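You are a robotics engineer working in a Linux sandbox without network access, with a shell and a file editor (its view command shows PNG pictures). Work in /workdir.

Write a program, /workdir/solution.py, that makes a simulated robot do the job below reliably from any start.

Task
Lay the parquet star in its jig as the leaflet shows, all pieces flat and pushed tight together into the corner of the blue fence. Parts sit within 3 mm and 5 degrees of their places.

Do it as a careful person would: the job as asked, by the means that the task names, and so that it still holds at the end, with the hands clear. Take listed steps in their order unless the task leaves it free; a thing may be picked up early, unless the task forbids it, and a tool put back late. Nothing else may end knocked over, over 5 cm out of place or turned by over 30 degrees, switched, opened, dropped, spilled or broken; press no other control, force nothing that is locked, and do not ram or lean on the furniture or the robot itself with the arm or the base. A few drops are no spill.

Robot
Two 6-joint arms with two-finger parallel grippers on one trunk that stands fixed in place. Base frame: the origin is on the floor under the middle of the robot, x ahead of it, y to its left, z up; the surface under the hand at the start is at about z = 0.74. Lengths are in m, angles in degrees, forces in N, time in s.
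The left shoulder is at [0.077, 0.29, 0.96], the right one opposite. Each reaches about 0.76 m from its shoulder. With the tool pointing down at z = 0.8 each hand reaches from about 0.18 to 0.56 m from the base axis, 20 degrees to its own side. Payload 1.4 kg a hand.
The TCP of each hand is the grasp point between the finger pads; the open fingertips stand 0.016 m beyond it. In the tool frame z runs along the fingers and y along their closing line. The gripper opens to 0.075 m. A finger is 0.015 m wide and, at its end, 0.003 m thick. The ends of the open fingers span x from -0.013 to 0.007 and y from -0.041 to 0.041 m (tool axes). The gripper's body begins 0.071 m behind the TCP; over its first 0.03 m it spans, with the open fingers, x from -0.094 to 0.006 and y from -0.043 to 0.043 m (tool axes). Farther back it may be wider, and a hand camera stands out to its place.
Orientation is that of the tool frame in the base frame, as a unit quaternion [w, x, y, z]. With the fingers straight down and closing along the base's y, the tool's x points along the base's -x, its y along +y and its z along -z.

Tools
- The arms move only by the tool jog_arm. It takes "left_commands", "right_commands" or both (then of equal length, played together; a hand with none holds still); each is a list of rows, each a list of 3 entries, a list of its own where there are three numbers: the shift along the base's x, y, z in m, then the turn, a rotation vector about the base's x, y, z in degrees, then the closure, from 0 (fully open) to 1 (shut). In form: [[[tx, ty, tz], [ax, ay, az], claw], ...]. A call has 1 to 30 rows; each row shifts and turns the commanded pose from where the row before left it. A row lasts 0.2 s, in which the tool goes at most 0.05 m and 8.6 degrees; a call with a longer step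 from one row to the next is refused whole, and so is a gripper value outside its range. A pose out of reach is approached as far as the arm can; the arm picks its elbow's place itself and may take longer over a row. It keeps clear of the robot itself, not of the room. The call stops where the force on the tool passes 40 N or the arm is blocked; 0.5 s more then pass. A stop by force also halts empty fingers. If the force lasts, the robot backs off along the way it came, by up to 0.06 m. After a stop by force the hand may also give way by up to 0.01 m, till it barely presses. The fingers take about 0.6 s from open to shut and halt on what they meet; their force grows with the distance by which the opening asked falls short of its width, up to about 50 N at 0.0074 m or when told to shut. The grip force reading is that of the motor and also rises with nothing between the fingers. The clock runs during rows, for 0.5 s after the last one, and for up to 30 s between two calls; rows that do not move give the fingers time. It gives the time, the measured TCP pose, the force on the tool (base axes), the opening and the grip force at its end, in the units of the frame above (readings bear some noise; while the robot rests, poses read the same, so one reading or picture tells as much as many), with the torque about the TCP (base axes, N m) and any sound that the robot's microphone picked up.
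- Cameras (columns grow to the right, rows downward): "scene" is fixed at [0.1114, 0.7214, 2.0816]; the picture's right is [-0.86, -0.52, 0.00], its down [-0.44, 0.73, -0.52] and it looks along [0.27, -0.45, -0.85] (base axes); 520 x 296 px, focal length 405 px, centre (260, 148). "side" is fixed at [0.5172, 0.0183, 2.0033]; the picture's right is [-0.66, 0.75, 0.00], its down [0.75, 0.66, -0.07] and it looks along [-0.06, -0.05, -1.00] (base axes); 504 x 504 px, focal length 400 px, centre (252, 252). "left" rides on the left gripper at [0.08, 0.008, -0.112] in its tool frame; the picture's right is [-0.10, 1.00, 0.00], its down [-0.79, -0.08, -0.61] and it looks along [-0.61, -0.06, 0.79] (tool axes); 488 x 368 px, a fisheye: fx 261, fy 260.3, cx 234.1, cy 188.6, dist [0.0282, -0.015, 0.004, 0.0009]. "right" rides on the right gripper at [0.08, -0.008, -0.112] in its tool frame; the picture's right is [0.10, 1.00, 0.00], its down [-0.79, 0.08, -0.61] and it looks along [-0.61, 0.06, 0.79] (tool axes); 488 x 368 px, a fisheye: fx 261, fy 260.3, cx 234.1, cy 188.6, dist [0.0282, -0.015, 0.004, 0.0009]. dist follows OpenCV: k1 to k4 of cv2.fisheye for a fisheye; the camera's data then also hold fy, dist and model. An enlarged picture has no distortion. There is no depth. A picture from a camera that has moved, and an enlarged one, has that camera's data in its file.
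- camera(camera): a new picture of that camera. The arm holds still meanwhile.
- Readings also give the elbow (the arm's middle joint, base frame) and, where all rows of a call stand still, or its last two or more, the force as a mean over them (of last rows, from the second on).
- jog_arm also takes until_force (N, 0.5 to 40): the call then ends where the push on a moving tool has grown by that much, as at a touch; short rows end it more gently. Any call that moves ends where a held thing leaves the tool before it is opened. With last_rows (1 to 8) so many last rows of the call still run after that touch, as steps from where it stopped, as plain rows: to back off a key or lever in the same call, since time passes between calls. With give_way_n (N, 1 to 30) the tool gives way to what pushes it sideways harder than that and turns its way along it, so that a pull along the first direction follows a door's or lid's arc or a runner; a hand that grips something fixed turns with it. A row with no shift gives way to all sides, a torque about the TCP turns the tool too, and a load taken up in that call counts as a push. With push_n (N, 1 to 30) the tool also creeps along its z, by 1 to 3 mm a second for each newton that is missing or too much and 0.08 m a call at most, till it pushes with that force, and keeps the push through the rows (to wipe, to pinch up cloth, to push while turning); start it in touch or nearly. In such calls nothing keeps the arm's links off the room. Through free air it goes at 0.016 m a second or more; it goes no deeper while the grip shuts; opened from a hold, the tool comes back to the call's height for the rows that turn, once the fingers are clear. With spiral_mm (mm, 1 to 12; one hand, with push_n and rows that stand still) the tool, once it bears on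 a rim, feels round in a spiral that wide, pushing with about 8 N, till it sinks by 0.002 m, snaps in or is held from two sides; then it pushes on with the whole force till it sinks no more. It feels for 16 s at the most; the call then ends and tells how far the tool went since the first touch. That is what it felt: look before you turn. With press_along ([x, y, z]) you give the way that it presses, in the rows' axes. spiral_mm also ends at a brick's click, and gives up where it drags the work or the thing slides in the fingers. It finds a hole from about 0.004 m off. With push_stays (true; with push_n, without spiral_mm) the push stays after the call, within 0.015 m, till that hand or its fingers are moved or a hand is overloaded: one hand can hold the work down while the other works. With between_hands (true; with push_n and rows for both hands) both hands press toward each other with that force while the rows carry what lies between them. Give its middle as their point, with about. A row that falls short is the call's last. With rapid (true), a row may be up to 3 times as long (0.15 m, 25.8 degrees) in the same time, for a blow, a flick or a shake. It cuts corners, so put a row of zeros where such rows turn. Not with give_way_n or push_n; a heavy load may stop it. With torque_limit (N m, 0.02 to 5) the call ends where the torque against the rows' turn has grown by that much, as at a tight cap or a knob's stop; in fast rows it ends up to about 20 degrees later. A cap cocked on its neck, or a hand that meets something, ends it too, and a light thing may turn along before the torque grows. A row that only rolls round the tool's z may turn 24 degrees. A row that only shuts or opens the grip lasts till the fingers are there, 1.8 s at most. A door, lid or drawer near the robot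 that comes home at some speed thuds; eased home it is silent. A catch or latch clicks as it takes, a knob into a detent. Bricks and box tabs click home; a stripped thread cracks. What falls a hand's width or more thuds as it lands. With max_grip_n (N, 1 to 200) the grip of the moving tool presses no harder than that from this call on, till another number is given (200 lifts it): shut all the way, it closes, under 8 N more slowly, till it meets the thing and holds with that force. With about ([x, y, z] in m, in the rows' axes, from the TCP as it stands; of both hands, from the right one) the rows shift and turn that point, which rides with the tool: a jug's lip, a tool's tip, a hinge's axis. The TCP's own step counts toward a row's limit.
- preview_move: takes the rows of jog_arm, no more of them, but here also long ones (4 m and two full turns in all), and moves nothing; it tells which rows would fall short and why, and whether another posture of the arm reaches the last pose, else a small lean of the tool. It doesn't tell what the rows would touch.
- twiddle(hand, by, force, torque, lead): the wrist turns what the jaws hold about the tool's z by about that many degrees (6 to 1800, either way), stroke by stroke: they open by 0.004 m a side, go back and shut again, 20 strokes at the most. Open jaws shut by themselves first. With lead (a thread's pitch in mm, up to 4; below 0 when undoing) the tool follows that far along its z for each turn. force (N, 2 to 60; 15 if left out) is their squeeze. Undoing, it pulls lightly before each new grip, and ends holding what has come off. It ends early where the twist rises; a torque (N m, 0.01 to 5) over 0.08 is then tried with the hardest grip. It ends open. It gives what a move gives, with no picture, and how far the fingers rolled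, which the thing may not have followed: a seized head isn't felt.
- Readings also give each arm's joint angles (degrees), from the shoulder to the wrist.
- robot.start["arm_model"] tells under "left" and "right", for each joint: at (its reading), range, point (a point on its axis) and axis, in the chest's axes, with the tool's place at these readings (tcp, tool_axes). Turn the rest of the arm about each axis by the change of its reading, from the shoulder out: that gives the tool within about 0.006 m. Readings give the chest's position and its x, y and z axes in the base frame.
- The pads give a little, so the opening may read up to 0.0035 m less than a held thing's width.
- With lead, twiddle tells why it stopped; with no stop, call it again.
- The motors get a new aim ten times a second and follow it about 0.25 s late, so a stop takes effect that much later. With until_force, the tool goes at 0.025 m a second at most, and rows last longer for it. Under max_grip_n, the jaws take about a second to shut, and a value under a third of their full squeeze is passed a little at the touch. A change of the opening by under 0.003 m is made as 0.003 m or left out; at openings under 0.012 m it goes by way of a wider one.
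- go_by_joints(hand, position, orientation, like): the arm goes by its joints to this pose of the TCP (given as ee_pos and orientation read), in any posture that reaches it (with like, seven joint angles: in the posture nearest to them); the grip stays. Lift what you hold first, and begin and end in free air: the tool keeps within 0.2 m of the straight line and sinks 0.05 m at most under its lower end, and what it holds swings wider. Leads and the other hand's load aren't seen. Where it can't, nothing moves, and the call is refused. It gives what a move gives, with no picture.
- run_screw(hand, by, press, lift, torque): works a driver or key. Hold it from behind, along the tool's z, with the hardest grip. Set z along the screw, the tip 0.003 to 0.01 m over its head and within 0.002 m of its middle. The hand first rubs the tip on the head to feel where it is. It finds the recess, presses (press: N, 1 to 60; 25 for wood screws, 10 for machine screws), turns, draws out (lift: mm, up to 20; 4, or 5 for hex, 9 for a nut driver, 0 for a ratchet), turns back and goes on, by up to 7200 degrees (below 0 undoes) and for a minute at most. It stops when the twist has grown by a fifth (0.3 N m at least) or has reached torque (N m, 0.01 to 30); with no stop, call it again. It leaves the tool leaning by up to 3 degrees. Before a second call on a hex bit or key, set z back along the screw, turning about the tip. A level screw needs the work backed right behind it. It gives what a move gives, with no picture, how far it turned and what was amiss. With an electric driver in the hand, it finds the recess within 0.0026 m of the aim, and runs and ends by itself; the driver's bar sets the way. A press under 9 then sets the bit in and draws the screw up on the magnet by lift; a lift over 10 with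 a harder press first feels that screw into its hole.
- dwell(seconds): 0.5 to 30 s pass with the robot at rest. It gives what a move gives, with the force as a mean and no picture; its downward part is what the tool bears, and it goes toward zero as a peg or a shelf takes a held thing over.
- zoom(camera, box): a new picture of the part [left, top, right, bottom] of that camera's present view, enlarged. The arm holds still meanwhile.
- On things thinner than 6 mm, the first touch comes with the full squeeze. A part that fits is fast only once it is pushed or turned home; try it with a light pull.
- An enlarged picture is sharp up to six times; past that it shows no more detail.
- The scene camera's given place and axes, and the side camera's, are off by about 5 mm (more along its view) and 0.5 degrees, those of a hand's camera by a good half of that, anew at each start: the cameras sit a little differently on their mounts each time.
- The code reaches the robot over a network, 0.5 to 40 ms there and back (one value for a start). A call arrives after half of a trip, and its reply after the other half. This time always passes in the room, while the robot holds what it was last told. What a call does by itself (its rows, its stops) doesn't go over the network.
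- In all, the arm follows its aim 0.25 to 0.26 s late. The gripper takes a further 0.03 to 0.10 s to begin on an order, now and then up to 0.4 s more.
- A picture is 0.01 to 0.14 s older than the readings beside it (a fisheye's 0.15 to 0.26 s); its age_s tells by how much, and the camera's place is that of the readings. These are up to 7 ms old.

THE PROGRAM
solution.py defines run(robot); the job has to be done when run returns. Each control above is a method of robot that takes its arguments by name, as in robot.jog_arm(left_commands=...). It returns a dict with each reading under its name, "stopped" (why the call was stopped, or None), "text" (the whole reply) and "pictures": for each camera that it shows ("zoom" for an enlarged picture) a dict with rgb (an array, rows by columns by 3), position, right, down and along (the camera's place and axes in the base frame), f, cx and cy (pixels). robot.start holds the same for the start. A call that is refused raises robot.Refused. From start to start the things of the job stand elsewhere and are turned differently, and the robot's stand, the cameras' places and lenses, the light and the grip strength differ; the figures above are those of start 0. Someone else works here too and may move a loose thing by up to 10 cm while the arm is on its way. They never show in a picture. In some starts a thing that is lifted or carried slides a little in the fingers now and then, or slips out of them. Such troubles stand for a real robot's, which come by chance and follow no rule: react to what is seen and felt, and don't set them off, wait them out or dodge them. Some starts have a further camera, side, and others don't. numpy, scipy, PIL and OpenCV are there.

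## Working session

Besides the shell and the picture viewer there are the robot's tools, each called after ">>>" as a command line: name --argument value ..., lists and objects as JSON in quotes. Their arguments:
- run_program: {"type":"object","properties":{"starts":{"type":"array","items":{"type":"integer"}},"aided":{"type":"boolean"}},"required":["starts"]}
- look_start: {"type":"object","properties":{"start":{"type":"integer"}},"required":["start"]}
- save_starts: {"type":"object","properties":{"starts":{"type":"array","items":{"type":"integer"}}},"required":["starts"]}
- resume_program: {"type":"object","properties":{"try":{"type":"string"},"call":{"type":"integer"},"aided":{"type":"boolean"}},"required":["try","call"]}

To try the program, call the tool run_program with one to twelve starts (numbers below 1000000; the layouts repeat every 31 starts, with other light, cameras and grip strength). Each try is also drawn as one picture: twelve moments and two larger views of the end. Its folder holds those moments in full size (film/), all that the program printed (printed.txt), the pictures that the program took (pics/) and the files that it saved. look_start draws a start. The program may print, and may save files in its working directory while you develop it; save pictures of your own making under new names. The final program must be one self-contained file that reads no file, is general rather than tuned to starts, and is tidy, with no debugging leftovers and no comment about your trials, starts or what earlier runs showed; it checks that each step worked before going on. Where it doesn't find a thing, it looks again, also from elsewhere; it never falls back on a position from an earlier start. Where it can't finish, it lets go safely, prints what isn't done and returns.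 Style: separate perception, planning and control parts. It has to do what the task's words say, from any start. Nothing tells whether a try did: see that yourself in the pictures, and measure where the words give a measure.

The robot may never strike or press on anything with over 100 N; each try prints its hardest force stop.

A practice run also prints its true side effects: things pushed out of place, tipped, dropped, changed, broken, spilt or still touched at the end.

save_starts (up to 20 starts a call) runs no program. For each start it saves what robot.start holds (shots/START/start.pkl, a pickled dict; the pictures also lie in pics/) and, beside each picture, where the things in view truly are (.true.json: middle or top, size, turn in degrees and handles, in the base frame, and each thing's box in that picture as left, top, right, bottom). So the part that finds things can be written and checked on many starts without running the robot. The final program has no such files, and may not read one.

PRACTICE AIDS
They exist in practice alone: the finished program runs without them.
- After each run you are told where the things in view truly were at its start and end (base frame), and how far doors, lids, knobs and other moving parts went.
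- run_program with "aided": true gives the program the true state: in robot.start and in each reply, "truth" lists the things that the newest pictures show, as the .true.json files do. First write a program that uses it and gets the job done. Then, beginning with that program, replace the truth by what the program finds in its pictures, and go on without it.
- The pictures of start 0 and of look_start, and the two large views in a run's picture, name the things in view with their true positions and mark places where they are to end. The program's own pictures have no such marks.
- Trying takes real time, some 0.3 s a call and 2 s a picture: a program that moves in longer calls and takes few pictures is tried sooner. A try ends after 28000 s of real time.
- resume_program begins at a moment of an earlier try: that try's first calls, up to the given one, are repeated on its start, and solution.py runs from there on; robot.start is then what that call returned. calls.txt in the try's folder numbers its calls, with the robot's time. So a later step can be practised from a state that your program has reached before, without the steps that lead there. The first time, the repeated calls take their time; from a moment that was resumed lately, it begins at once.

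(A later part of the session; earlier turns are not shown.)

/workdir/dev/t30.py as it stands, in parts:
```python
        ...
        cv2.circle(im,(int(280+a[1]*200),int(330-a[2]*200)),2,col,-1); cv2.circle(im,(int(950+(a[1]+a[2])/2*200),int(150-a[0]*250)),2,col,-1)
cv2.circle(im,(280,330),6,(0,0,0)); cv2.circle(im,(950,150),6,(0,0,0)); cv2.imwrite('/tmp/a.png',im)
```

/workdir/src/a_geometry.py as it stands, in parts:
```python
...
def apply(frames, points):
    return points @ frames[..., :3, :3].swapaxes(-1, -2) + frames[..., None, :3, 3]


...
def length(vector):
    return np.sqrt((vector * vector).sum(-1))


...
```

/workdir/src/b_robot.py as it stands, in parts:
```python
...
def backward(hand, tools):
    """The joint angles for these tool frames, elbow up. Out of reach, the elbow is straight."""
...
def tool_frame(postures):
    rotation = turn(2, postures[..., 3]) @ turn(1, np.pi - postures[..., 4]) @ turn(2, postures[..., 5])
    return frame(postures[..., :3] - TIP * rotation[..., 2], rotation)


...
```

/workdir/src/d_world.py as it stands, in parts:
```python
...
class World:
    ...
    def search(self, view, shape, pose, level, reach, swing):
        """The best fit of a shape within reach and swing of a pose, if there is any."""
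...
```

```bash
cd /workdir; cat src/c_vision.py; cat dev/real.py dev/tracing.py dev/ed.py dev/lg.sh dev/m.py dev/rp.py
```

```text
from b_robot import *

# ======================================================================================
# Perception: pictures, finding shapes in them, fitting their edges
# ======================================================================================

FAINT_EDGE = 0.08
PLAN_PIXEL = 2 * MM


def hidden(points, eye, planes):
    """Which points lie behind one of the convex solids given by planes (solid, plane, 4)."""
    if not len(planes):
        return np.zeros(len(points), bool)
    at_point = planes[..., :3] @ points.T + planes[..., 3:] + 0.3 * MM
    change = (planes[..., :3] @ eye + planes[..., 3] + 0.3 * MM)[..., None] - at_point
    crossing = -at_point / np.where(change == 0, 1e-12, change)
    enters = np.where(change < 0, crossing, 0).max(1)
    leaves = np.where(change < 0, 1, crossing).min(1)
    return (np.maximum(enters, 0) < np.minimum(leaves, 1)).any(0)


def likeness(colours, shape):
    """How much colours look like a shape's wood or paint, from 0 to 1. Light and sheen change
    brightness and saturation more than hue."""
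    saturation = length(shape.colour[1:])
    red, yellow = shape.colour[1:] / saturation
    spreads = np.array([[0.4], [0.11 + 0.2 * saturation], [0.13 + 0.05 * saturation]])
    measure = np.float32([(1, 0, 0), (0, red, yellow), (0, -yellow, red)] / spreads)
    return 1 / (1 + (((colours - shape.colour) @ measure.T) ** 2).sum(-1) ** 2 / 4)


class View:
    """A picture with its lens. `camera` is where it was taken from, as far as that is known."""

    def __init__(self, picture):
        left, _, right = np.linalg.svd(np.stack([picture["right"], picture["down"], picture["along"]], 1))
        self.reported = self.camera = frame(picture["position"], left @ right)
        self.focal = np.array([picture["f"], picture.get("fy", picture["f"])])
        self.centre = np.array([picture["cx"], picture["cy"]]) - 0.5
        self.fisheye = picture["dist"] if picture.get("model") == "fisheye" else None
        self.size = np.array(picture["rgb"].shape[1::-1])
        red, green, blue = cv2.split(np.log(picture["rgb"].astype(np.float32) + 12))
        colours = np.dstack([(red + green + blue) / 3, 2.5 * (red - green), red + green - 2 * blue])
        self.colours = cv2.GaussianBlur(colours, (0, 0), 0.7)
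        self.blockers = np.zeros((0, 6, 4))

    def pixels(self, local):
        """Pixel positions of points given in the camera's frame."""
        if self.fisheye is None:
            return local[..., :2] / np.maximum(local[..., 2:], 1e-4) * self.focal + self.centre
        off_axis = length(local[..., :2]) + 1e-12
        angle = np.arctan2(off_axis, local[..., 2])
        radius = angle * np.polyval([*self.fisheye[::-1], 1], np.minimum(angle, 1.5) ** 2)
        return local[..., :2] * (radius / off_axis)[..., None] * self.focal + self.centre

    def local(self, points):
        return apply(inverse(self.camera), points)

    def sample(self, pixels):
        grid = pixels.astype(np.float32).reshape(len(pixels), -1, 2)
        values = cv2.remap(self.colours, grid, None, cv2.INTER_LINEAR, borderMode=cv2.BORDER_REPLICATE)
        return values.reshape(pixels.shape[:-1] + (3,))

    def shows(self, local, solids=()):
        """Which points of the camera's frame are in the picture and not behind a solid."""
        pixels = self.pixels(local)
        seen = ((pixels > 4) & (pixels < self.size - 5)).all(-1) & (local[:, 2] > 0.45 * length(local))
        seen[seen] = ~hidden(local[seen], np.zeros(3), np.concatenate([self.blockers, *solids]))
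        return seen

    def nearest_edges(self, pixels, across, reach):
        """For each pixel the offset of the likeliest edge along `across`, and that edge's strength."""
        offsets = np.arange(-reach - 1.5, reach + 1.6, 0.5)
        sideways = across[:, None, None, ::-1] * (1, -1) * np.array([-1.5, 0, 1.5])[:, None]
        profile = self.sample(pixels[:, None, None] + offsets[:, None, None] * across[:, None, None] + sideways).mean(2)
        step, offsets = length(profile[:, 4:] - profile[:, :-4]), offsets[3:-3]
        before, here, after = step[:, :-2], step[:, 1:-1], step[:, 2:]
        merit = ((here >= before) & (here > after)) * np.sqrt(here) * np.exp(-(offsets / reach) ** 2)
        best = np.arange(len(step)), merit.argmax(1)
        shift = (before - after)[best] / np.minimum((before - 2 * here + after)[best], -1e-6) / 4
        return offsets[best[1]] + np.clip(shift, -0.5, 0.5), here[best] * (merit[best] > 0)


class PlanView:
    """A rectangle of a view as seen from above at one height, in which flat tops are searched."""

    def __init__(self, view, low, high, height):
        self.origin = np.asarray(low, float)
        axes = [np.arange(a, b, PLAN_PIXEL) for a, b in zip(low, high)]
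        self.grid = np.stack(np.meshgrid(*axes, indexing="ij"), -1)
        local = view.local(raised(self.grid, height))
        coarse = local[1::3, 1::3]
        seen = view.shows(coarse.reshape(-1, 3)).reshape(coarse.shape[:2])
        self.seen = cv2.resize(seen.astype(np.float32), local.shape[1::-1]) > 0.8
        self.colours = cv2.GaussianBlur(view.sample(view.pixels(local)), (0, 0), 0.6)
        down, right = np.gradient(self.colours, axis=(0, 1))
        xx, xy, yy = (down * down).sum(2), (down * right).sum(2), (right * right).sum(2)
        grain = np.dstack([xx - yy, 2 * xy]) * (self.seen / (xx + yy + FAINT_EDGE**2))[..., None]
        self.grain = cv2.GaussianBlur(grain, (0, 0), 0.8).reshape(-1, 2)

    def best_poses(self, shape, allowed, yaws, handicap=None):
        """Poses apart from each other, with the origin on an allowed pixel, at which a shape's top
        fits; the best comes first. handicap(poses) is taken off their scores."""
        width = self.seen.shape[1]
        colour = np.where(self.seen, likeness(self.colours, shape), 0.45).ravel()
        places = np.flatnonzero(allowed)[:, None]
        scores = []
        for yaw in yaws:
            rim, core = (np.rint(rotated(points, yaw) / PLAN_PIXEL).astype(int) @ (width, 1)
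                         for points in (shape.rim, shape.core))
            wanted = direction(2 * (shape.rim_bearings + yaw)) * shape.rim_weights[:, None] / shape.rim_weights.sum()
            wanted = wanted.astype(np.float32).ravel()
            edges = self.grain.take(places + rim, 0, mode="clip").reshape(len(places), -1) @ wanted
            scores.append(edges + 0.6 * colour.take(places + core, mode="clip").mean(1))
        scores = np.array(scores)
        poses = np.c_[self.grid.reshape(-1, 2)[places[:, 0]], np.asarray(yaws)[scores.argmax(0)]]
        scores = scores.max(0) - (handicap(poses) if handicap else 0)
        while scores.max() > 0.55:
            pose = poses[scores.argmax()]
            yield pose
            same = outside(poses[:, :2], placed(shape.outline, pose)) < 0
            scores[same & (abs(wrap(poses[:, 2] - pose[2], np.pi)) < 20 * DEG) | (length(poses[:, :2] - pose[:2]) < 8 * MM)] = 0

    def likely_places(self, shape, free, most=1500):
        """The free pixels whose surroundings look most like the middle of such a piece."""
        colour = likeness(self.colours, shape) * (self.seen & free)
        inner = cv2.GaussianBlur(colour, (0, 0), 3)
        merit = (inner > 0.45) * (inner - 0.6 * cv2.blur(colour, (27, 27)))
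        merit[::2, ::2] = merit[1::2, 1::2] = 0
        return merit > max(0.1, np.partition(merit.ravel(), -most)[-most])


@dataclass
class Edges:
    """Points on the edges of several bodies, each in the frame of the body that owns it."""
    points: np.ndarray
    tangents: np.ndarray
    weights: np.ndarray
    owners: np.ndarray

    @classmethod
    def visible(cls, view, shapes, frames, solids=()):
        """The edges that a view shows of shapes at these frames of the camera."""
        solids = [*solids, *(shape.planes @ inverse(at) for shape, at in zip(shapes, frames))]
        parts = [(s.edge_points, s.edge_tangents, s.edge_weights, np.full(len(s.edge_points), i))
                 for i, s in enumerate(shapes)]
        edges = cls(*map(np.concatenate, zip(*parts)))
        return edges.select(view.shows(edges.moved(frames)[0], solids))

    def select(self, which):
        return Edges(self.points[which], self.tangents[which], self.weights[which], self.owners[which])

    def moved(self, frames):
        frames = np.asarray(frames)[self.owners]
        rotation = frames[:, :3, :3]
        return (np.einsum("nij,nj->ni", rotation, self.points) + frames[:, :3, 3],
                np.einsum("nij,nj->ni", rotation, self.tangents))

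    def drawn(self, view, frames):
        """The points in the camera's frame, their pixels, and the edges' normals in the picture."""
        local, tangents = self.moved(frames)
        pixels = view.pixels(local)
        run = view.pixels(local + 1e-4 * tangents) - pixels
        return local, pixels, run[:, ::-1] * (1, -1) / (length(run)[:, None] + 1e-12)

    def support(self, view, frames):
        """For each point, how clearly the picture has an edge right there, from 0 to 1."""
        local, pixels, across = self.drawn(view, frames)
        offset, strength = view.nearest_edges(pixels, across, 2)
        slack = 0.9 + 0.4 * MM * view.focal[0] / length(local)
        return strength**2 / (strength**2 + FAINT_EDGE**2) / (1 + (offset / slack) ** 4)

    def rate(self, view, frames):
        """The mean support of one body's edges at each of many frames."""
        count = len(self.points)
        copies = self.select(np.tile(np.arange(count), len(frames)))
        copies.owners = np.repeat(np.arange(len(frames)), count)
        return copies.support(view, frames).reshape(len(frames), count) @ self.weights / self.weights.sum()


def fit_edges(view, edges, model, mean, covariance, reaches, start=None, guide=None):
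    """Updates a Gaussian estimate of parameters so that modelled edges meet those of the picture.

    model(parameters) gives the bodies' frames in the camera's frame, also for a stack of
    parameter vectors. Each round looks for edges within its reach in pixels. With `guide`, the edges are drawn to these frames instead.
    """
    state = (mean if start is None else start).copy()
    prior = np.linalg.inv(covariance)
    for reach in reaches:
        frames = model(state)
        local, pixels, across = edges.drawn(view, frames)
        if guide is None:
            offset, strength = view.nearest_edges(pixels, across, reach)
        else:
            offset, strength = ((edges.drawn(view, guide)[1] - pixels) * across).sum(1), 1.0
        slope = np.stack([((view.pixels(local + 1e-6 * e) - pixels) * across).sum(1) for e in np.eye(3)], 1) / 1e-6
        moves = (model(state + 1e-6 * np.eye(len(state))) - frames) @ inverse(frames) / 1e-6
        twists = moves[:, :, [0, 1, 2, 2, 0, 1], [3, 3, 3, 1, 2, 0]].transpose(1, 2, 0)
        jacobian = np.einsum("ni,nik->nk", np.c_[slope, np.cross(local, slope)], twists[edges.owners])
        noise = np.hypot(0.4, 0.2 * MM * view.focal[0] / length(local)) * max(1, reach / 4)
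        trust = edges.weights * strength**2 / (strength**2 + FAINT_EDGE**2) / noise**2
        step = np.zeros(len(state))
        for width in (6, 3, 2, 1.5, 1.5):
            weights = trust / (1 + ((offset - jacobian @ step) / (width * noise)) ** 2) ** 2
            information = prior + jacobian.T @ (jacobian * weights[:, None])
            step = np.linalg.solve(information, jacobian.T @ (weights * offset) + prior @ (mean - state))
        state += step
    return state, np.linalg.inv(information)


def refine_pose(view, shape, pose, level, solids):
    """Fits a lying shape to the picture's edges near pose."""
    def model(state):
        return (inverse(view.camera) @ lying(state, level))[..., None, :, :]

    edges = Edges.visible(view, [shape], model(pose), solids)
    if len(edges.points) < 12:
        return pose
    return fit_edges(view, edges, model, pose, np.diag([5 * MM, 5 * MM, 6 * DEG]) ** 2, (4, 3))[0]


def slide_strip(view, pose, level, solids, reach):
    """Shifts a strip along its length to where its ends show best; gives how well they do."""
    edges = Edges.visible(view, [STRIP], [inverse(view.camera) @ lying(pose, level)], solids)
    ends = edges.select(abs(edges.tangents[:, 1]) > 0.5)
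    if len(ends.points) < 4:
        return pose, 0.0
    poses = compose(pose, np.outer(np.arange(-reach, reach, 1.5 * MM), (1, 0, 0)))
    rates = ends.rate(view, inverse(view.camera) @ lying(poses, level))
    return poses[rates.argmax()], rates.max()


def fit_piece(view, shape, pose, level, solids):
    """Like refine_pose, but a strip may also lie farther along or the other way round."""
    pose = refine_pose(view, shape, pose, level, solids)
    if shape is not STRIP:
        return pose
    pose, _ = max((slide_strip(view, pose + flip * HALF_TURN, level, solids, 45 * MM) for flip in (0, 1)), key=lambda fit: fit[1])
    return refine_pose(view, shape, pose, level, solids)


def appraise(view, shape, local, solids):
    """The share of a shape's top that is in view, and how well the picture bears it out there."""
    core = apply(local, raised(shape.core, shape.height))
    seen = view.shows(core, solids)
    edges = Edges.visible(view, [shape], [local], solids)
    if seen.sum() < 3 or len(edges.points) < 10:
        return 0.0, 0.0
    support = edges.support(view, [local])
    outline = np.average(support, weights=edges.weights)
    return seen.mean(), outline * np.sqrt(likeness(view.sample(view.pixels(core[seen])), shape).mean())
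# tracing for runs on the simulated robot
from tracing import *
from t12 import draw
import copy
N=[0]; SNAP=True
def before_obs(W,hand,view,reading,opening,load=None):
    N[0]+=1
    if SNAP:
        pic=dict(PIC[0]); pic['rgb']=cv2.imencode('.png',pic['rgb'])[1]
        pickle.dump((W,hand,pic,reading,opening,load),open('snap/%03d.pkl'%N[0],'wb'))
    return fingertips(W.tool(hand,reading)),{p:(p.pose,p.present) for p in W.pieces},load and load.grasp
def after_obs(W,r,c,hand,view,reading,opening,load=None):
    d=(fingertips(view.camera@inverse(view.mount))-c[0])*1e3; ev=[]
    for p in W.pieces:
        if p not in c[1]: ev.append('+'+nm(p)+ps(p.pose))
        elif c[1][p][1] and not p.present: ev.append('LOST %s %.2f'%(nm(p),p.score))
        elif p.present and not c[1][p][1]: ev.append('FOUND '+nm(p)+ps(p.pose))
        elif p.present and misfit(p.shape,p.pose,c[1][p][0])>4*MM: ev.append('%s moved %.0f'%(nm(p),misfit(p.shape,p.pose,c[1][p][0])*1e3))
    if load: ev.append('held %.2f %s %.1f'%(load.score,((load.grasp-c[2])[:3,3]*1e3),rotation_vector(load.grasp[:3,:3]@c[2][:3,:3].T)[1]/DEG))
    seen=[p for p in W.things if p.seen_at==W.pictures]
    log('      pic',N[0],hand[0],'tip',d,'seen',len(seen),'%.2f'%np.mean([p.score for p in seen] or [0]),'J%.2f'%W.jig.score if W.jig in seen else '',' '.join(ev))
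    im=PIC[0]['rgb'].copy()
    for p in W.things: draw(view,im,p.shape,p.pose,p.level,(0,255,0) if p.seen_at==W.pictures else (255,0,255))
    if load:
        P=view.pixels(apply(inverse(view.mount)@load.grasp,raised(along(closed(load.piece.shape.outline),.004)[0],THICKNESS))); cv2.polylines(im,[np.int32(P*16)],True,(0,255,255),1,cv2.LINE_AA,4)
    cv2.imwrite('%d.jpg'%N[0],im[...,::-1],[cv2.IMWRITE_JPEG_QUALITY,92])
PIC=[None]
wrapm(View,'__init__',lambda v,pic:PIC.__setitem__(0,pic))
wrapm(World,'observe',before_obs,after_obs)
wrapm(Arm,'take',None,lambda a,r,c,reply:(setattr(a,'reply',reply),reply.get('stopped') and log('   STOPPED',reply['stopped'])))
wrapm(Arm,'lower',None,lambda a,r,c,g:log('    lower',r,a.lag*1e3,'F',np.array(a.reply[a.hand+'_contact_force'])))
wrapm(Arm,'straight',None,lambda a,r,c,g,stride=0,rest=1:stride==6*MM and log('    stroke lag',a.lag*1e3,'F',np.array(a.reply[a.hand+'_contact_force'])))
wrapm(Arm,'pick',None,lambda a,r,c,p:log('    picked',r,'%.1f'%(a.opening*1e3)))
def go(robot,upto=None):
    os.makedirs('snap',exist_ok=True); job,res=main(robot,upto=upto); print(res); pickle.dump(job.world,open('world.pkl','wb'))
    for cam in ('side','scene'):
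        try:
            v=View(robot.start['pictures'][cam]); c=v.pixels(v.local(raised(placed(np.array([[-.122,-.122]]),job.world.jig.pose),BOARD)))[0]
            r=robot.zoom(camera=cam,box=[int(x) for x in np.r_[c-60,c+60]]); cv2.imwrite('end.png',r['pictures']['zoom']['rgb'][...,::-1]); break
        except Exception: pass
# development tracing: wraps the program's methods, writes log.txt
import sys,time,pickle,copyreg,traceback,functools,os
import h_job as H
from h_job import *
import h_job,g_control,f_plan
np.set_printoptions(suppress=True,linewidth=200,precision=1)
SH={s.name:s for s in PIECE_SHAPES+(JIG,)}
def _shape(n): return SH[n]
copyreg.pickle(Shape,lambda s:(_shape,(s.name,)))
def _slot(i): return SLOTS[i]
copyreg.pickle(Slot,lambda s:(_slot,(SLOTS.index(s),)))
NAMES='A B S1 T1 T2 D1 D2 D4 D3 S2 S3 D6 D5 D8 D7 S4 T3 T4 C D'.split()
LOG=[None]; T0=[time.time()]; COUNT={}
def log(*a):
    print('%4d'%(time.time()-T0[0]),*a,file=LOG[0],flush=True)
def nm(p): return {'m':'m','w':'w','o':'s','c':'t','a':'r','j':'J'}[p.shape.name[0]]+(str(p.world.pieces.index(p)) if p.shape is not JIG else '')
def ps(p): return '(%.0f,%.0f,%.0f)'%(p[0]*1e3,p[1]*1e3,wrap(p[2])/DEG)
def pp(P): return '(%.0f,%.0f,%.0f h%.0f t%.0f r%.0f)'%(*(P[:3]*1e3),wrap(P[3])/DEG,P[4]/DEG,P[5]/DEG)
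def errs(job,all=False):
    out=[]
    for s,p in job.laid.items():
        e=relative(job.world.jig.pose,p.pose)-job.target(s)
        if all or job.error(s)>1.0*MM: out.append('%s(%.1f,%.1f,%.1f)'%(NAMES[SLOTS.index(s)],e[0]*1e3,e[1]*1e3,wrap(e[2],s.shape.period)/DEG))
    return ' '.join(out)
def wrapm(cls,name,before=None,after=None):
    f=getattr(cls,name)
    @functools.wraps(f)
    def g(self,*a,**k):
        c=before(self,*a,**k) if before else None; r=f(self,*a,**k)
        if after: after(self,r,c,*a,**k)
        return r
    setattr(cls,name,g)
def count(k): COUNT[k]=COUNT.get(k,0)+1
wrapm(Job,'complete',lambda j,s:log('=====',NAMES[len(s)-1]))
wrapm(Job,'carry',lambda j,p:(count('carry'),log('CARRY',p.hand,nm(p.piece),ps(p.piece.pose),pp(p.posture),'open %.0f'%(p.opening*1e3),'->',ps(p.goal),'final' if p.final else 'STAGE','cost %.1f'%p.cost)),
      lambda j,r,c,p:log('   carried',r,'off',((relative(j.world.jig.pose,p.piece.pose)-p.goal)[:2]*1e3),'%.1f'%(wrap(relative(j.world.jig.pose,p.piece.pose)[2]-p.goal[2],p.piece.shape.period)/DEG)))
wrapm(Job,'push',lambda j,p:(count('push'),log('PUSH',p.hand,nm(p.piece),ps(p.piece.pose),pp(p.posture),'open %.0f'%(p.opening*1e3),'by',(p.stroke*1e3).round(),'gain %.1f'%p.gain,'expect',ps(p.outcome[p.piece]))),
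      lambda j,r,c,p:log('   pushed',ps(p.piece.pose),'miss',(p.piece.pose-p.outcome[p.piece])[:2]*1e3,'%.1f'%(wrap((p.piece.pose-p.outcome[p.piece])[2],p.piece.shape.period)/DEG),'|',errs(j)))
wrapm(Job,'fetch',lambda j,p:(count('fetch'),log('fetch',[nm(q) for q in p])))
wrapm(Job,'search_table',lambda j,p:None if j.all_found() else (count('search'),log('SEARCH, have',sum(p.present for p in j.world.pieces))))
def main(robot,Job_=Job,upto=None,logfile='log.txt'):
    LOG[0]=open(logfile,'w'); T0[0]=time.time(); COUNT.clear(); job=Job_(robot); c0=time.process_time(); res='DONE'
    if upto: del SLOTS[upto:]
    try: job.do()
    except Unfinished as e: res='UNFINISHED '+str(e)
    except Exception: res='CRASH '+traceback.format_exc()[-700:]
    log(res,COUNT,'cpu %.0f'%(time.process_time()-c0)); log(errs(job,True))
    try: job.park(job.arm)
    except Exception: pass
    return job,res+' %s cpu %.0f max err %.1f'%(COUNT,time.process_time()-c0,max([job.error(s) for s in job.laid]+[0])*1e3)
A,B,C,D,E,F,G,H=['/workdir/src/'+n for n in 'a_geometry.py b_robot.py c_vision.py d_world.py e_slide.py f_plan.py g_control.py h_job.py'.split()]
def sub(path, old, new, count=1):
    s=open(path).read(); assert s.count(old)>=1, (path, old[:80]); open(path,'w').write(s.replace(old,new,count))
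def between(path, start, end, new):
    s=open(path).read(); i=s.index(start); j=s.index(end,i) if end else len(s); open(path,'w').write(s[:i]+new+s[j:])
#!/bin/bash
# compact log: lg.sh run [from-pattern] [lines]
sed 's/np.float64//g' /workdir/runs/$1/log.txt | awk -v p="${2:-}" 'p==""||$0~p{on=1} on' | grep -Ev "lower True|picked True|stroke lag" | awk '!/ pic /||/LOST|FOUND|moved|\+[mwstr]|seen 0/' | sed -E 's/^ *[0-9]+ +//; s/tip \[[^]]*\] //; s/([0-9]\.[0-9])[0-9]/\1/g; s/  +/ /g' | cut -c1-${W:-170} | head -${3:-60}
import sys,cv2; sys.path[:0]=['/workdir/dev']
from view import mosaic
d=sys.argv[1]; cols=int(sys.argv[2]); names=sys.argv[3:]
ims=[cv2.imread('/workdir/runs/%s/%s.%s'%(d,n,'jpg' if n.isdigit() else 'png'))[...,::-1].copy() for n in names]
for im,n in zip(ims,names): cv2.putText(im,n,(4,14),0,.5,(255,255,0),1)
mosaic(ims,cols)
# replay helpers for snapshots
import sys; sys.path[:0]=['/workdir/src','/workdir/dev']
from tracing import *
from t12 import draw
from view import mosaic
def snap(run,n):
    W,hand,pic,reading,opening,load=pickle.load(open('/workdir/runs/%s/snap/%03d.pkl'%(run,n),'rb')); pic['rgb']=cv2.imdecode(pic['rgb'],1)
    v=View(pic); v.rgb=pic['rgb']; return W,hand,v,reading,opening,load
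def annotate(W,v,k=1):
    im=cv2.resize(v.rgb,None,fx=k,fy=k,interpolation=cv2.INTER_CUBIC)
    for p in W.things: draw(v,im,p.shape,p.pose,p.level,(0,255,0) if p.seen_at==W.pictures else (255,0,255),k)
    return im
```

View /workdir/runs/019_start65/end.png

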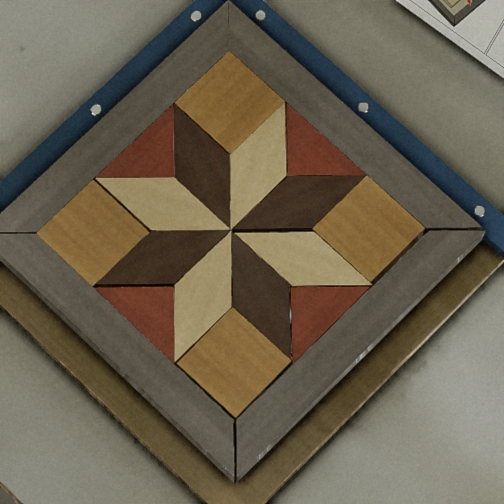

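```bash
cd /workdir; sed -n 160,185p src/f_plan.py; ls runs/019_start65 | grep -v jpg; ls start0/pics; cat > dev/t40.py <<'E'
import sys,pickle,re; sys.path[:0]=['/workdir/src']
from f_plan import *
D=pickle.load(open('/workdir/runs/021_start0/prev.pkl','rb'))+pickle.load(open('/workdir/runs/021_start3/prev.pkl','rb'))
import collections
c=collections.Counter(re.sub(r'[-\d.]+','#',t)[:200] for h,p,t in D)
for k,v in c.most_common(12): print(v,k)
E
python dev/t40.py; cat solution.py
```

```text
def grip_postures(shape, poses, level):
    """The postures that grip a piece lying at these poses, as (pose, grip, tilt, posture)."""
    headings = (poses[:, None, 2] + GRIPS[shape][:, 2])[..., None]
    lead = (9 * MM * TILTS - 3 * MM)[:, None] * direction(headings)
    heights = level + FINGER_HEIGHT + 6 * MM * abs(np.sin(TILTS))
    return posture(raised(placed(GRIPS[shape][:, :2], poses)[:, :, None] + lead, heights), headings, TILTS)


def grip_costs(room, shape, poses, level, margin):
    """The cost of having the fingers, this far off, round a piece, as (pose, hand, grip, tilt)."""
    postures = grip_postures(shape, poses, level)
    spare = np.stack([room.joint_room(hand, postures) for hand in HANDS], 1)
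    usable = (spare > 0).any(1)
    gaps = np.full(usable.shape, -1.0)
    gaps[usable] = room.finger_gap(postures[usable], GRIP_WIDTH[shape] + 2 * margin)
    usable &= gaps > 0.5 * MM
    usable[usable] = room.body_gap(postures[usable]) > 3 * MM
    costs = 2 * np.exp(-np.maximum(gaps, 0) / (2 * MM))[:, None] + np.exp(-np.maximum(spare, 0) / (6 * DEG))
    return np.where(usable[:, None] & (spare > 0), costs, np.inf)


def alike(shape, poses):
    """The poses, with those in which the piece looks the same, as (turn, pose, xy and yaw)."""
    return poses + np.multiply.outer(np.arange(0, 6, shape.period), (0, 0, 1))[:, None]

calls.txt
end.png
film
film.png
log.txt
pics
printed.txt
snap
solution.py
world.pkl
000_left.json
000_left.png
000_right.json
000_right.png
000_scene.json
000_scene.png
000_side.json
000_side.png
1974 every row is in reach
167 right hand would fall short: row # (row #: the arm would meet the robot's body; short by # m and # degrees; no clear posture reaches the last pose from here; it does with the tool turned by [#, #, #] 
166 left hand would fall short: row # (row #: the arm would meet the robot's body; short by # m and # degrees; no clear posture reaches the last pose from here; it does with the tool turned by [#, #, #] d
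105 left hand would fall short: row # (row #: the arm would meet the robot's body; short by # m and # degrees; no clear posture reaches the last pose from here)
104 right hand would fall short: row # (row #: the arm would meet the robot's body; short by # m and # degrees; no clear posture reaches the last pose from here)
27 right hand would fall short: row # (row #: the arm would meet the robot's body; short by # m and # degrees; another posture of the arm reaches the last pose)
16 left hand would fall short: row # (row #: the arm would meet the robot's body; short by # m and # degrees; another posture of the arm reaches the last pose)
15 right hand would fall short: row # (row #: the arm would meet the other arm; short by # m and # degrees; no clear posture reaches the last pose from here; it does with the tool turned by [#, #, #] deg
import sys; sys.path[:0]=['/workdir/dev','/workdir/src']
from tracing import *
import re
def run(robot):
    rng=np.random.default_rng(len(os.getcwd())+int(os.getcwd().split('start')[1])); out=[]; t0=time.time()
    while time.time()-t0<100:
        hand=rng.choice(list(HANDS)); cur=read_tool(robot.start,hand)
        az=rng.uniform(-75,60)*DEG*HANDS[hand]; r=rng.uniform(.13,.42); P=posture(raised(shoulder(hand)[:2]+r*direction(az),rng.choice([.745,.757,rng.uniform(.75,.95)])),az+rng.uniform(-110,110)*DEG,rng.uniform(-15,50)*DEG)
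        if P[0]<.17: continue
        T=tool_frame(P)
        if joint_room(backward(hand,T))<0: continue
        r=robot.preview_move(**{hand+'_commands':[[(T[:3,3]-cur[:3,3]).tolist(),(rotation_vector(T[:3,:3]@cur[:3,:3].T)/DEG).tolist(),0]]})
        out.append((hand,P,r['text']))
    pickle.dump(out,open('prev.pkl','wb')); print(len(out))
```

```bash
cd /workdir; cat > dev/t40.py <<'E'
import sys,pickle,re; sys.path[:0]=['/workdir/src']
from f_plan import *
D=pickle.load(open('/workdir/runs/021_start0/prev.pkl','rb'))+pickle.load(open('/workdir/runs/021_start3/prev.pkl','rb'))
D=[d for d in D if 'other arm' not in d[2]]
bad=np.array(['fall short' in t for h,p,t in D])
P=np.array([p for h,p,t in D]); S=np.array([HANDS[h] for h,p,t in D])
J=np.array([backward(h,tool_frame(p)) for h,p,t in D])/DEG
sh=np.array([float(re.search(r'short by ([\d.]+)',t).group(1)) if b else 0 for (h,p,t),b in zip(D,bad)])
W,Hh=500,500
im=np.full((1000,1500,3),255,np.uint8)
def plot(k,x,y,xr,yr,name):
    ox,oy=(k%3)*500,(k//3)*500
    for a,b,c in zip(x,y,bad):
        cv2.circle(im,(int(ox+(a-xr[0])/(xr[1]-xr[0])*490),int(oy+490-(b-yr[0])/(yr[1]-yr[0])*490)),2,(0,0,255) if c else (0,160,0),-1)
    cv2.putText(im,'%s %s %s'%(name,xr,yr),(ox+5,oy+15),0,.45,(0,0,0)); cv2.rectangle(im,(ox,oy),(ox+499,oy+499),(0,0,0))
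r=length(P[:,:2]-np.c_[np.full(len(P),.06),.3*S])
plot(0,P[:,0],P[:,1]*S,(.1,.55),(-.1,.7),'x y')
plot(1,J[:,1],J[:,2],(-20,110),(30,170),'lift elbow')
plot(2,J[:,2],J[:,3],(30,170),(-90,90),'elbow bend')
plot(3,r,P[:,4]/DEG,(.1,.45),(-20,55),'r tilt')
plot(4,J[:,3],J[:,5],(-90,90),(-115,115),'bend roll')
plot(5,r,P[:,2],(.1,.45),(.73,.96),'r z')
cv2.imwrite('/tmp/a.png',im)
print(np.percentile(sh[bad],[10,50,90,100]))
E
python dev/t40.py
```

```text
[0.0164 0.066  0.219  0.416 ]
```

View /tmp/a.png

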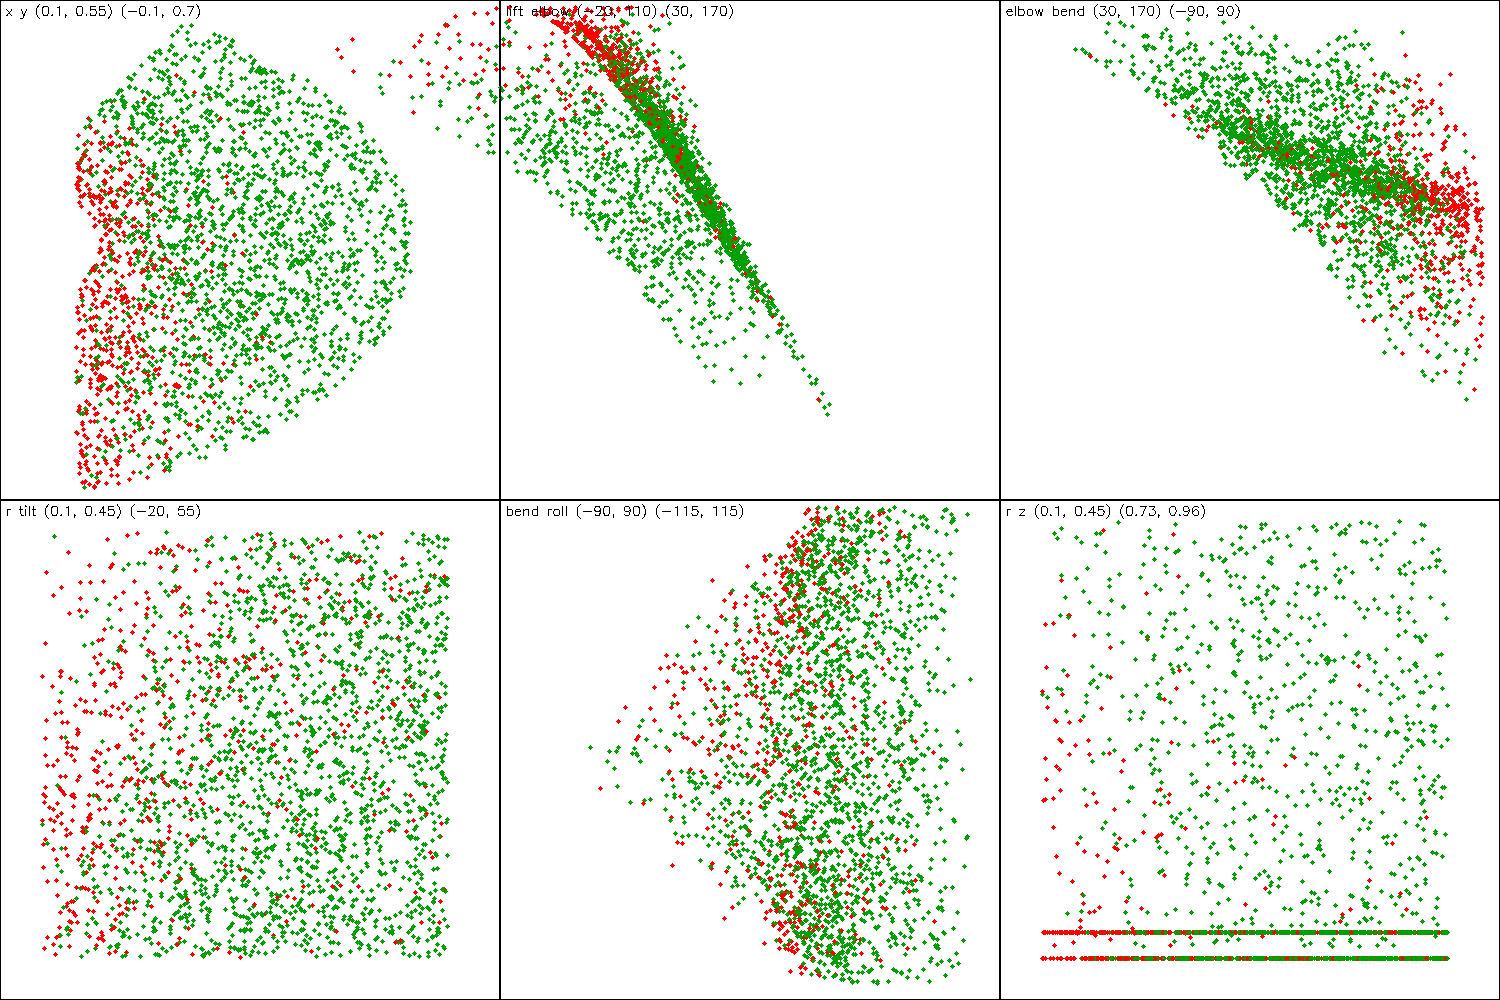

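```bash
cd /workdir; cat >> dev/t40.py <<'E'
T=tool_frame(P)
im[:]=255
pts={'wrist':-WRIST_TO_TCP,'rail':np.array([-.094,0,-.07]),'motor':np.array([-.044,0,-.12])}
for k,(n,p) in enumerate(pts.items()):
    Q=apply(T,p[None])[:,0]
    plot(k,Q[:,0],Q[:,2],(0,.45),(.73,1.15),n+' x z')
    plot(k+3,Q[:,0],Q[:,1]*S,(0,.45),(-.1,.7),n+' x y')
cv2.imwrite('/tmp/a.png',im)
E
python dev/t40.py
```

```text
[0.0164 0.066  0.219  0.416 ]
```

View /tmp/a.png

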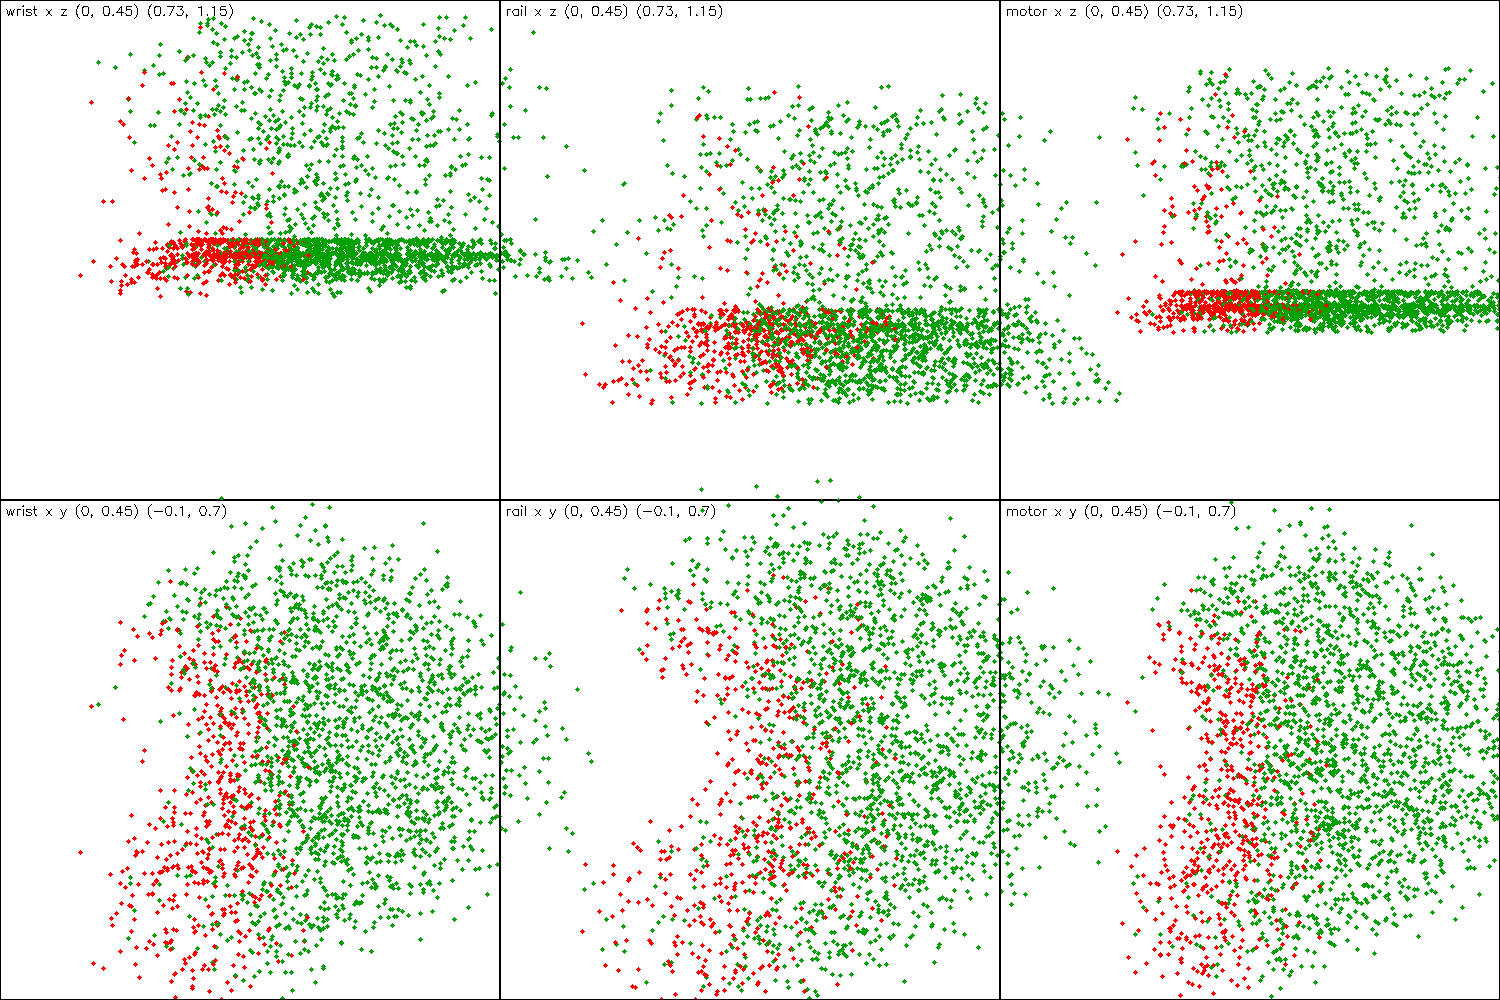

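```bash
cd /workdir; cat > dev/t41.py <<'E'
exec(open('/workdir/dev/t40.py').read().split('W,Hh')[0])
from scipy.optimize import minimize
T=tool_frame(P)
def clear(v,T):
    X,Y,Z=v[:3]; pts=v[3:].reshape(-1,3)
    Q=apply(T,pts*np.array([1,1,1]))
    d=np.stack([Q[...,0],abs(Q[...,1])-Y,Q[...,2]-Z],-1)-np.array([0.1,0,0])
    return (length(np.maximum(d,0))+np.minimum(d.max(-1),0)).min(-1)-X
def loss(v):
    c=clear(v,T)/0.004
    return np.logaddexp(0,np.where(bad,c,-c)).clip(0,6).mean()
best=None
for s in range(6):
    rng=np.random.default_rng(s)
    v=np.r_[.1,.35,.9,(np.array([(-.044,0,-.166),(.08,0,-.11),(-.08,0,-.07),(-.044,0,-.22)])+rng.normal(0,.015,(4,3))).ravel()]
    r=minimize(lambda u:loss(u/100),v*100,method='BFGS',options=dict(maxiter=200))
    v=r.x/100; c=clear(v,T); print('%.3f'%r.fun,((c>0)&bad).sum(),((c<0)&~bad).sum(),(v*1e3).round().astype(int).tolist(), np.sort(c[bad])[-6:].round(3))
E
python dev/t41.py
```

```text
0.186 74 73 [132, 387, 835, -61, 2, -76, 18, -4, -161, -28, -1, -53, -64, -9, -219] [0.048 0.052 0.056 0.076 0.084 0.091]
0.146 74 62 [87, 380, 866, -37, 58, -77, 6, -41, -49, -71, -50, -102, 62, -1, -166] [0.056 0.058 0.059 0.064 0.065 0.08 ]
0.151 74 60 [94, 379, 855, -41, 51, -86, 1, -6, -15, -35, -48, -66, 57, -4, -160] [0.052 0.055 0.056 0.07  0.072 0.074]
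0.146 72 55 [88, 379, 856, 0, -47, -40, -21, 52, -62, -137, -17, -107, 64, -1, -160] [0.06  0.065 0.065 0.066 0.072 0.088]
0.146 79 61 [84, 381, 868, -55, -54, -74, 10, -40, -50, -38, 61, -77, 64, -1, -166] [0.054 0.057 0.061 0.061 0.066 0.077]
0.147 77 63 [83, 381, 870, -39, 62, -79, 10, -41, -52, -51, -56, -72, 65, 0, -167] [0.054 0.055 0.061 0.062 0.068 0.077]
```

```bash
cd /workdir; cat > dev/t42.py <<'E'
exec(open('/workdir/dev/t41.py').read().split('best=None')[0])
v=np.array([88, 379, 856, 0, -47, -40, -21, 52, -62, -137, -17, -107, 64, -1, -160])/1e3
c=clear(v,T)
np.set_printoptions(suppress=True,linewidth=200,precision=0)
for i in np.argsort(-c*bad)[:30]:
    print(D[i][0][0],'%.0f'%(c[i]*1e3),P[i,:3]*1e3,P[i,3:5]/DEG,J[i],D[i][2][70:190])
E
python dev/t42.py
```

```text
l 89 [234. 289. 946.] [ 3. 29.] [  6. -43. 138.  56.  94.   8.] 's body; short by 0.017 m and 3.0 degrees; no clear posture reaches the last pose from here; it does with the tool turne
r 73 [ 261. -262.  916.] [-3. 38.] [ 19. -44. 148.  40. 103.  18.] t's body; short by 0.063 m and 12.0 degrees; no clear posture reaches the last pose from here; it does with the tool tur
l 66 [250. 182. 944.] [-40.  46.] [ 25. -49. 148.  35.  79. -10.] 's body; short by 0.008 m and 6.0 degrees; no clear posture reaches the last pose from here; it does with the tool turne
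l 65 [236. 330. 891.] [21. 27.] [ -6. -39. 149.  44.  96.  13.] 's body; short by 0.038 m and 6.0 degrees; no clear posture reaches the last pose from here; it does with the tool turne
l 64 [323. 483. 757.] [-13.  48.] [-52.  22. 145. -12.  48. -56.] 's body; short by 0.108 m and 13.0 degrees; another posture of the arm reaches the last pose)
l 59 [292. 540. 745.] [ 5. 49.] [-62.  26. 147. -25.  51. -46.] 's body; short by 0.145 m and 16.0 degrees; another posture of the arm reaches the last pose)
l 56 [183. 491. 924.] [76. 48.] [-42. -46. 152.  31. 114.  24.] 's body; short by 0.085 m and 20.0 degrees; no clear posture reaches the last pose from here; it does with the tool turn
l 55 [203. 534. 745.] [-35.  31.] [ -70.   27.  129.   33.   60. -107.] 's body; short by 0.102 m and 10.0 degrees; another posture of the arm reaches the last pose)
l 41 [230. 331. 862.] [16. 29.] [ -8. -43. 157.  37.  94.   7.] 's body; short by 0.066 m and 10.0 degrees; no clear posture reaches the last pose from here; it does with the tool turn
l 39 [233. 258. 841.] [-4.  9.] [ 13. -14. 145.  40.  91.   9.] 's body; short by 0.013 m and 1.0 degrees; no clear posture reaches the last pose from here; it does with the tool turne
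l 36 [279. 549. 757.] [18. 37.] [-57.  19. 144. -13.  68. -33.] 's body; short by 0.098 m and 9.0 degrees; another posture of the arm reaches the last pose)
l 34 [206. 255. 896.] [-28.  10.] [ 18. -26. 139.  57.  88. -10.] 's body; short by 0.016 m and 3.0 degrees; no clear posture reaches the last pose from here; it does with the tool turne
r 32 [ 221. -473.  755.] [-154.   11.] [-49.  14. 142.  27. 101. 106.] t's body; short by 0.004 m and 3.0 degrees; no clear posture reaches the last pose from here; it does with the tool turn
l 27 [179. 231. 902.] [-28.   4.] [ 30. -24. 137.  63.  90.   2.] 's body; short by 0.038 m and 4.0 degrees; no clear posture reaches the last pose from here; it does with the tool turne
r 27 [ 241. -162.  880.] [43. 42.] [ 34. -41. 158.  22.  84.  -7.] t's body; short by 0.085 m and 16.0 degrees; no clear posture reaches the last pose from here; it does with the tool tur
l 26 [322. 495. 745.] [ 5. 43.] [-48.  22. 150. -27.  63. -34.] 's body; short by 0.109 m and 12.0 degrees; another posture of the arm reaches the last pose)
l 26 [196. 502. 757.] [107.  18.] [-53.  11. 146.  12. 105.  53.] 's body; short by 0.095 m and 25.0 degrees; another posture of the arm reaches the last pose)
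l 22 [222. -27. 745.] [-144.   37.] [ 52.  38. 111.  33.  53. -92.] 's body; short by 0.005 m and 1.0 degrees; no clear posture reaches the last pose from here; it does with the tool turne
l 21 [175. 214. 922.] [-62.  42.] [  7. -59. 150.  62.  57. -47.] 's body; short by 0.053 m and 23.0 degrees; no clear posture reaches the last pose from here; it does with the tool turn
r 20 [ 286. -303.  872.] [-0. 41.] [ -1. -41. 160.  20.  89.  -1.] t's body; short by 0.034 m and 7.0 degrees; no clear posture reaches the last pose from here; it does with the tool turn
l 18 [262. 484. 745.] [17. 14.] [-42.  20. 138.  10.  84. -25.] 's body; short by 0.033 m and 2.0 degrees; another posture of the arm reaches the last pose)
r 18 [222.  71. 745.] [130.  42.] [ 54.  39. 112.  17.  50. -71.] t's body; short by 0.005 m and 1.0 degrees; no clear posture reaches the last pose from here; it does with the tool turn
l 15 [199. 333. 833.] [21. 11.] [-14. -25. 154.  41.  91.   7.] 's body; short by 0.068 m and 6.0 degrees; no clear posture reaches the last pose from here; it does with the tool turne
l 15 [186. 380. 906.] [10. 47.] [-69. -63. 156.  59.  51. -49.] 's body; short by 0.131 m and 22.0 degrees; no clear posture reaches the last pose from here; it does with the tool turn
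r 14 [ 229. -438.  757.] [-123.   22.] [-32.  10. 147.  23. 112.  91.] t's body; short by 0.006 m and 4.0 degrees; no clear posture reaches the last pose from here; it does with the tool turn
r 14 [ 246. -314.  757.] [-106.    6.] [-12.   4. 155.  22.  96.  94.] t's body; short by 0.004 m and 2.0 degrees; no clear posture reaches the last pose from here; it does with the tool turn
r 14 [ 196. -146.  896.] [-3. 38.] [ 70. -25. 143.  49. 127.  69.] t's body; short by 0.189 m and 22.0 degrees; another posture of the arm reaches the last pose)
l 13 [295. -13. 757.] [25. 19.] [ 56.  38. 103.  37. 108.  80.] 's body; short by 0.005 m and 1.0 degrees; no clear posture reaches the last pose from here; it does with the tool turne
l 13 [215. 403. 757.] [70. -4.] [-42.  16. 142.  26.  88.  28.] 's body; short by 0.02 m and 4.0 degrees; no clear posture reaches the last pose from here; it does with the tool turned
r 13 [ 286. -331.  757.] [-34.  19.] [ -6.   6. 153.   4.  99.  27.] t's body; short by 0.006 m and 1.0 degrees; no clear posture reaches the last pose from here; it does with the tool turn
```

```bash
cd /workdir; cat > dev/t43.py <<'E'
exec(open('/workdir/dev/t40.py').read().split('W,Hh')[0])
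from scipy.optimize import minimize
keep=(J[:,1]>-10)&np.array(['another' not in d[2] for d in D])
T=tool_frame(P)[keep]; bad=bad[keep]; P=P[keep]; J=J[keep]; sh=sh[keep]
print(len(bad),bad.sum())
def clear(v,T):
    Y,Z=v[:2]; pts=v[2:].reshape(-1,4)
    Q=apply(T,pts[:,:3])
    d=np.stack([Q[...,0]-.1,abs(Q[...,1])-Y,Q[...,2]-Z],-1)
    return (length(np.maximum(d,0))+np.minimum(d.max(-1),0)-pts[:,3]).min(-1)
def loss(v):
    c=clear(v,T)/0.004
    return np.logaddexp(0,np.where(bad,c,-c)).clip(0,8).mean()
for K in (2,3,4):
  for s in range(3):
    rng=np.random.default_rng(s)
    v=np.r_[.37,.86,(np.array([(-.044,0,-.08,.13),(.07,0,-.14,.09),(0,0,0,.08),(-.044,0,-.2,.09)])[:K]+rng.normal(0,.01,(K,4))).ravel()]
    r=minimize(lambda u:loss(u/100),v*100,method='BFGS',options=dict(maxiter=200))
    v=r.x/100; c=clear(v,T); print('%.3f'%r.fun,((c>0)&bad).sum(),((c<0)&~bad).sum(),(v*1e3).round().astype(int).tolist(), np.sort(c[bad])[-8:].round(3))
E
python dev/t43.py; python - <<'E'
import pickle,numpy as np
L=pickle.load(open('/workdir/dev/layouts.pkl','rb')); print(type(L)); 
k=list(L)[0] if isinstance(L,dict) else 0; print(L[k])
E
```

```text
2358 495
0.064 30 29 [387, 813, -40, 1, -70, 140, 125, -6, -120, 57] [0.008 0.009 0.01  0.012 0.014 0.015 0.036 0.036]
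0.064 30 29 [387, 813, -40, 1, -70, 140, 125, -6, -120, 57] [0.008 0.009 0.01  0.012 0.014 0.015 0.036 0.036]
0.064 30 29 [387, 813, -40, 1, -70, 140, 125, -6, -120, 57] [0.008 0.009 0.01  0.012 0.014 0.015 0.036 0.036]
0.056 30 27 [387, 808, -42, 1, -74, 142, 126, -6, -116, 58, -9, -30, -2, 94] [0.006 0.007 0.008 0.009 0.01  0.015 0.018 0.021]
0.056 30 28 [388, 806, -41, 1, -73, 142, 127, -6, -114, 58, -8, -33, 5, 90] [0.006 0.007 0.008 0.009 0.01  0.017 0.018 0.021]
0.056 30 26 [387, 804, -41, 1, -72, 143, 126, -6, -113, 59, -6, -33, 9, 89] [0.006 0.007 0.008 0.009 0.01  0.017 0.018 0.021]
0.056 29 28 [387, 812, -42, 1, -75, 141, 127, -6, -119, 56, -9, -29, -2, 94, -67, -2, -212, 83] [0.006 0.007 0.008 0.009 0.01  0.015 0.016 0.02 ]
0.056 30 28 [387, 806, -42, 1, -73, 143, 127, -6, -115, 58, -7, -32, 5, 91, -51, -2, -205, 96] [0.006 0.007 0.008 0.009 0.01  0.016 0.018 0.021]
0.056 30 27 [387, 804, -41, 1, -72, 143, 127, -6, -113, 58, -6, -34, 10, 88, -47, -8, -195, 89] [0.006 0.007 0.008 0.009 0.01  0.017 0.019 0.021]
<class 'dict'>
(array([0.59147343, 0.07157704, 0.00073001]), [('maple diamond', array([ 0.348     ,  0.192     , -1.55334303])), ('walnut diamond', array([ 0.294     , -0.284     , -1.58824962])), ('maple diamond', array([ 0.3      , -0.109    , -1.1693706])), ('walnut diamond', array([ 0.452     , -0.273     , -1.41371669])), ('maple diamond', array([ 0.326     , -0.421     , -1.46607657])), ('walnut diamond', array([ 0.294     ,  0.362     , -0.76794487])), ('maple diamond', array([ 0.39      , -0.42      , -1.60570291])), ('walnut diamond', array([ 0.405     ,  0.343     , -1.55334303])), ('oak square', array([ 0.423     ,  0.159     , -1.58824962])), ('cherry triangle', array([0.48      , 0.31751819, 0.        ])), ('ash strip', array([ 0.551     ,  0.271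     , -1.57079633])), ('oak square', array([ 0.571     , -0.252     , -2.39110108])), ('cherry triangle', array([ 0.47426067, -0.38787452, -0.43633231])), ('ash strip', array([ 0.562     , -0.43      ,  1.58824962])), ('oak square', array([ 0.467     ,  0.24      , -1.79768913])), ('cherry triangle', array([ 0.50646735,  0.46296654, -2.74016693])), ('ash strip', array([ 0.62690516, -0.05797022,  4.71430659]))])
```

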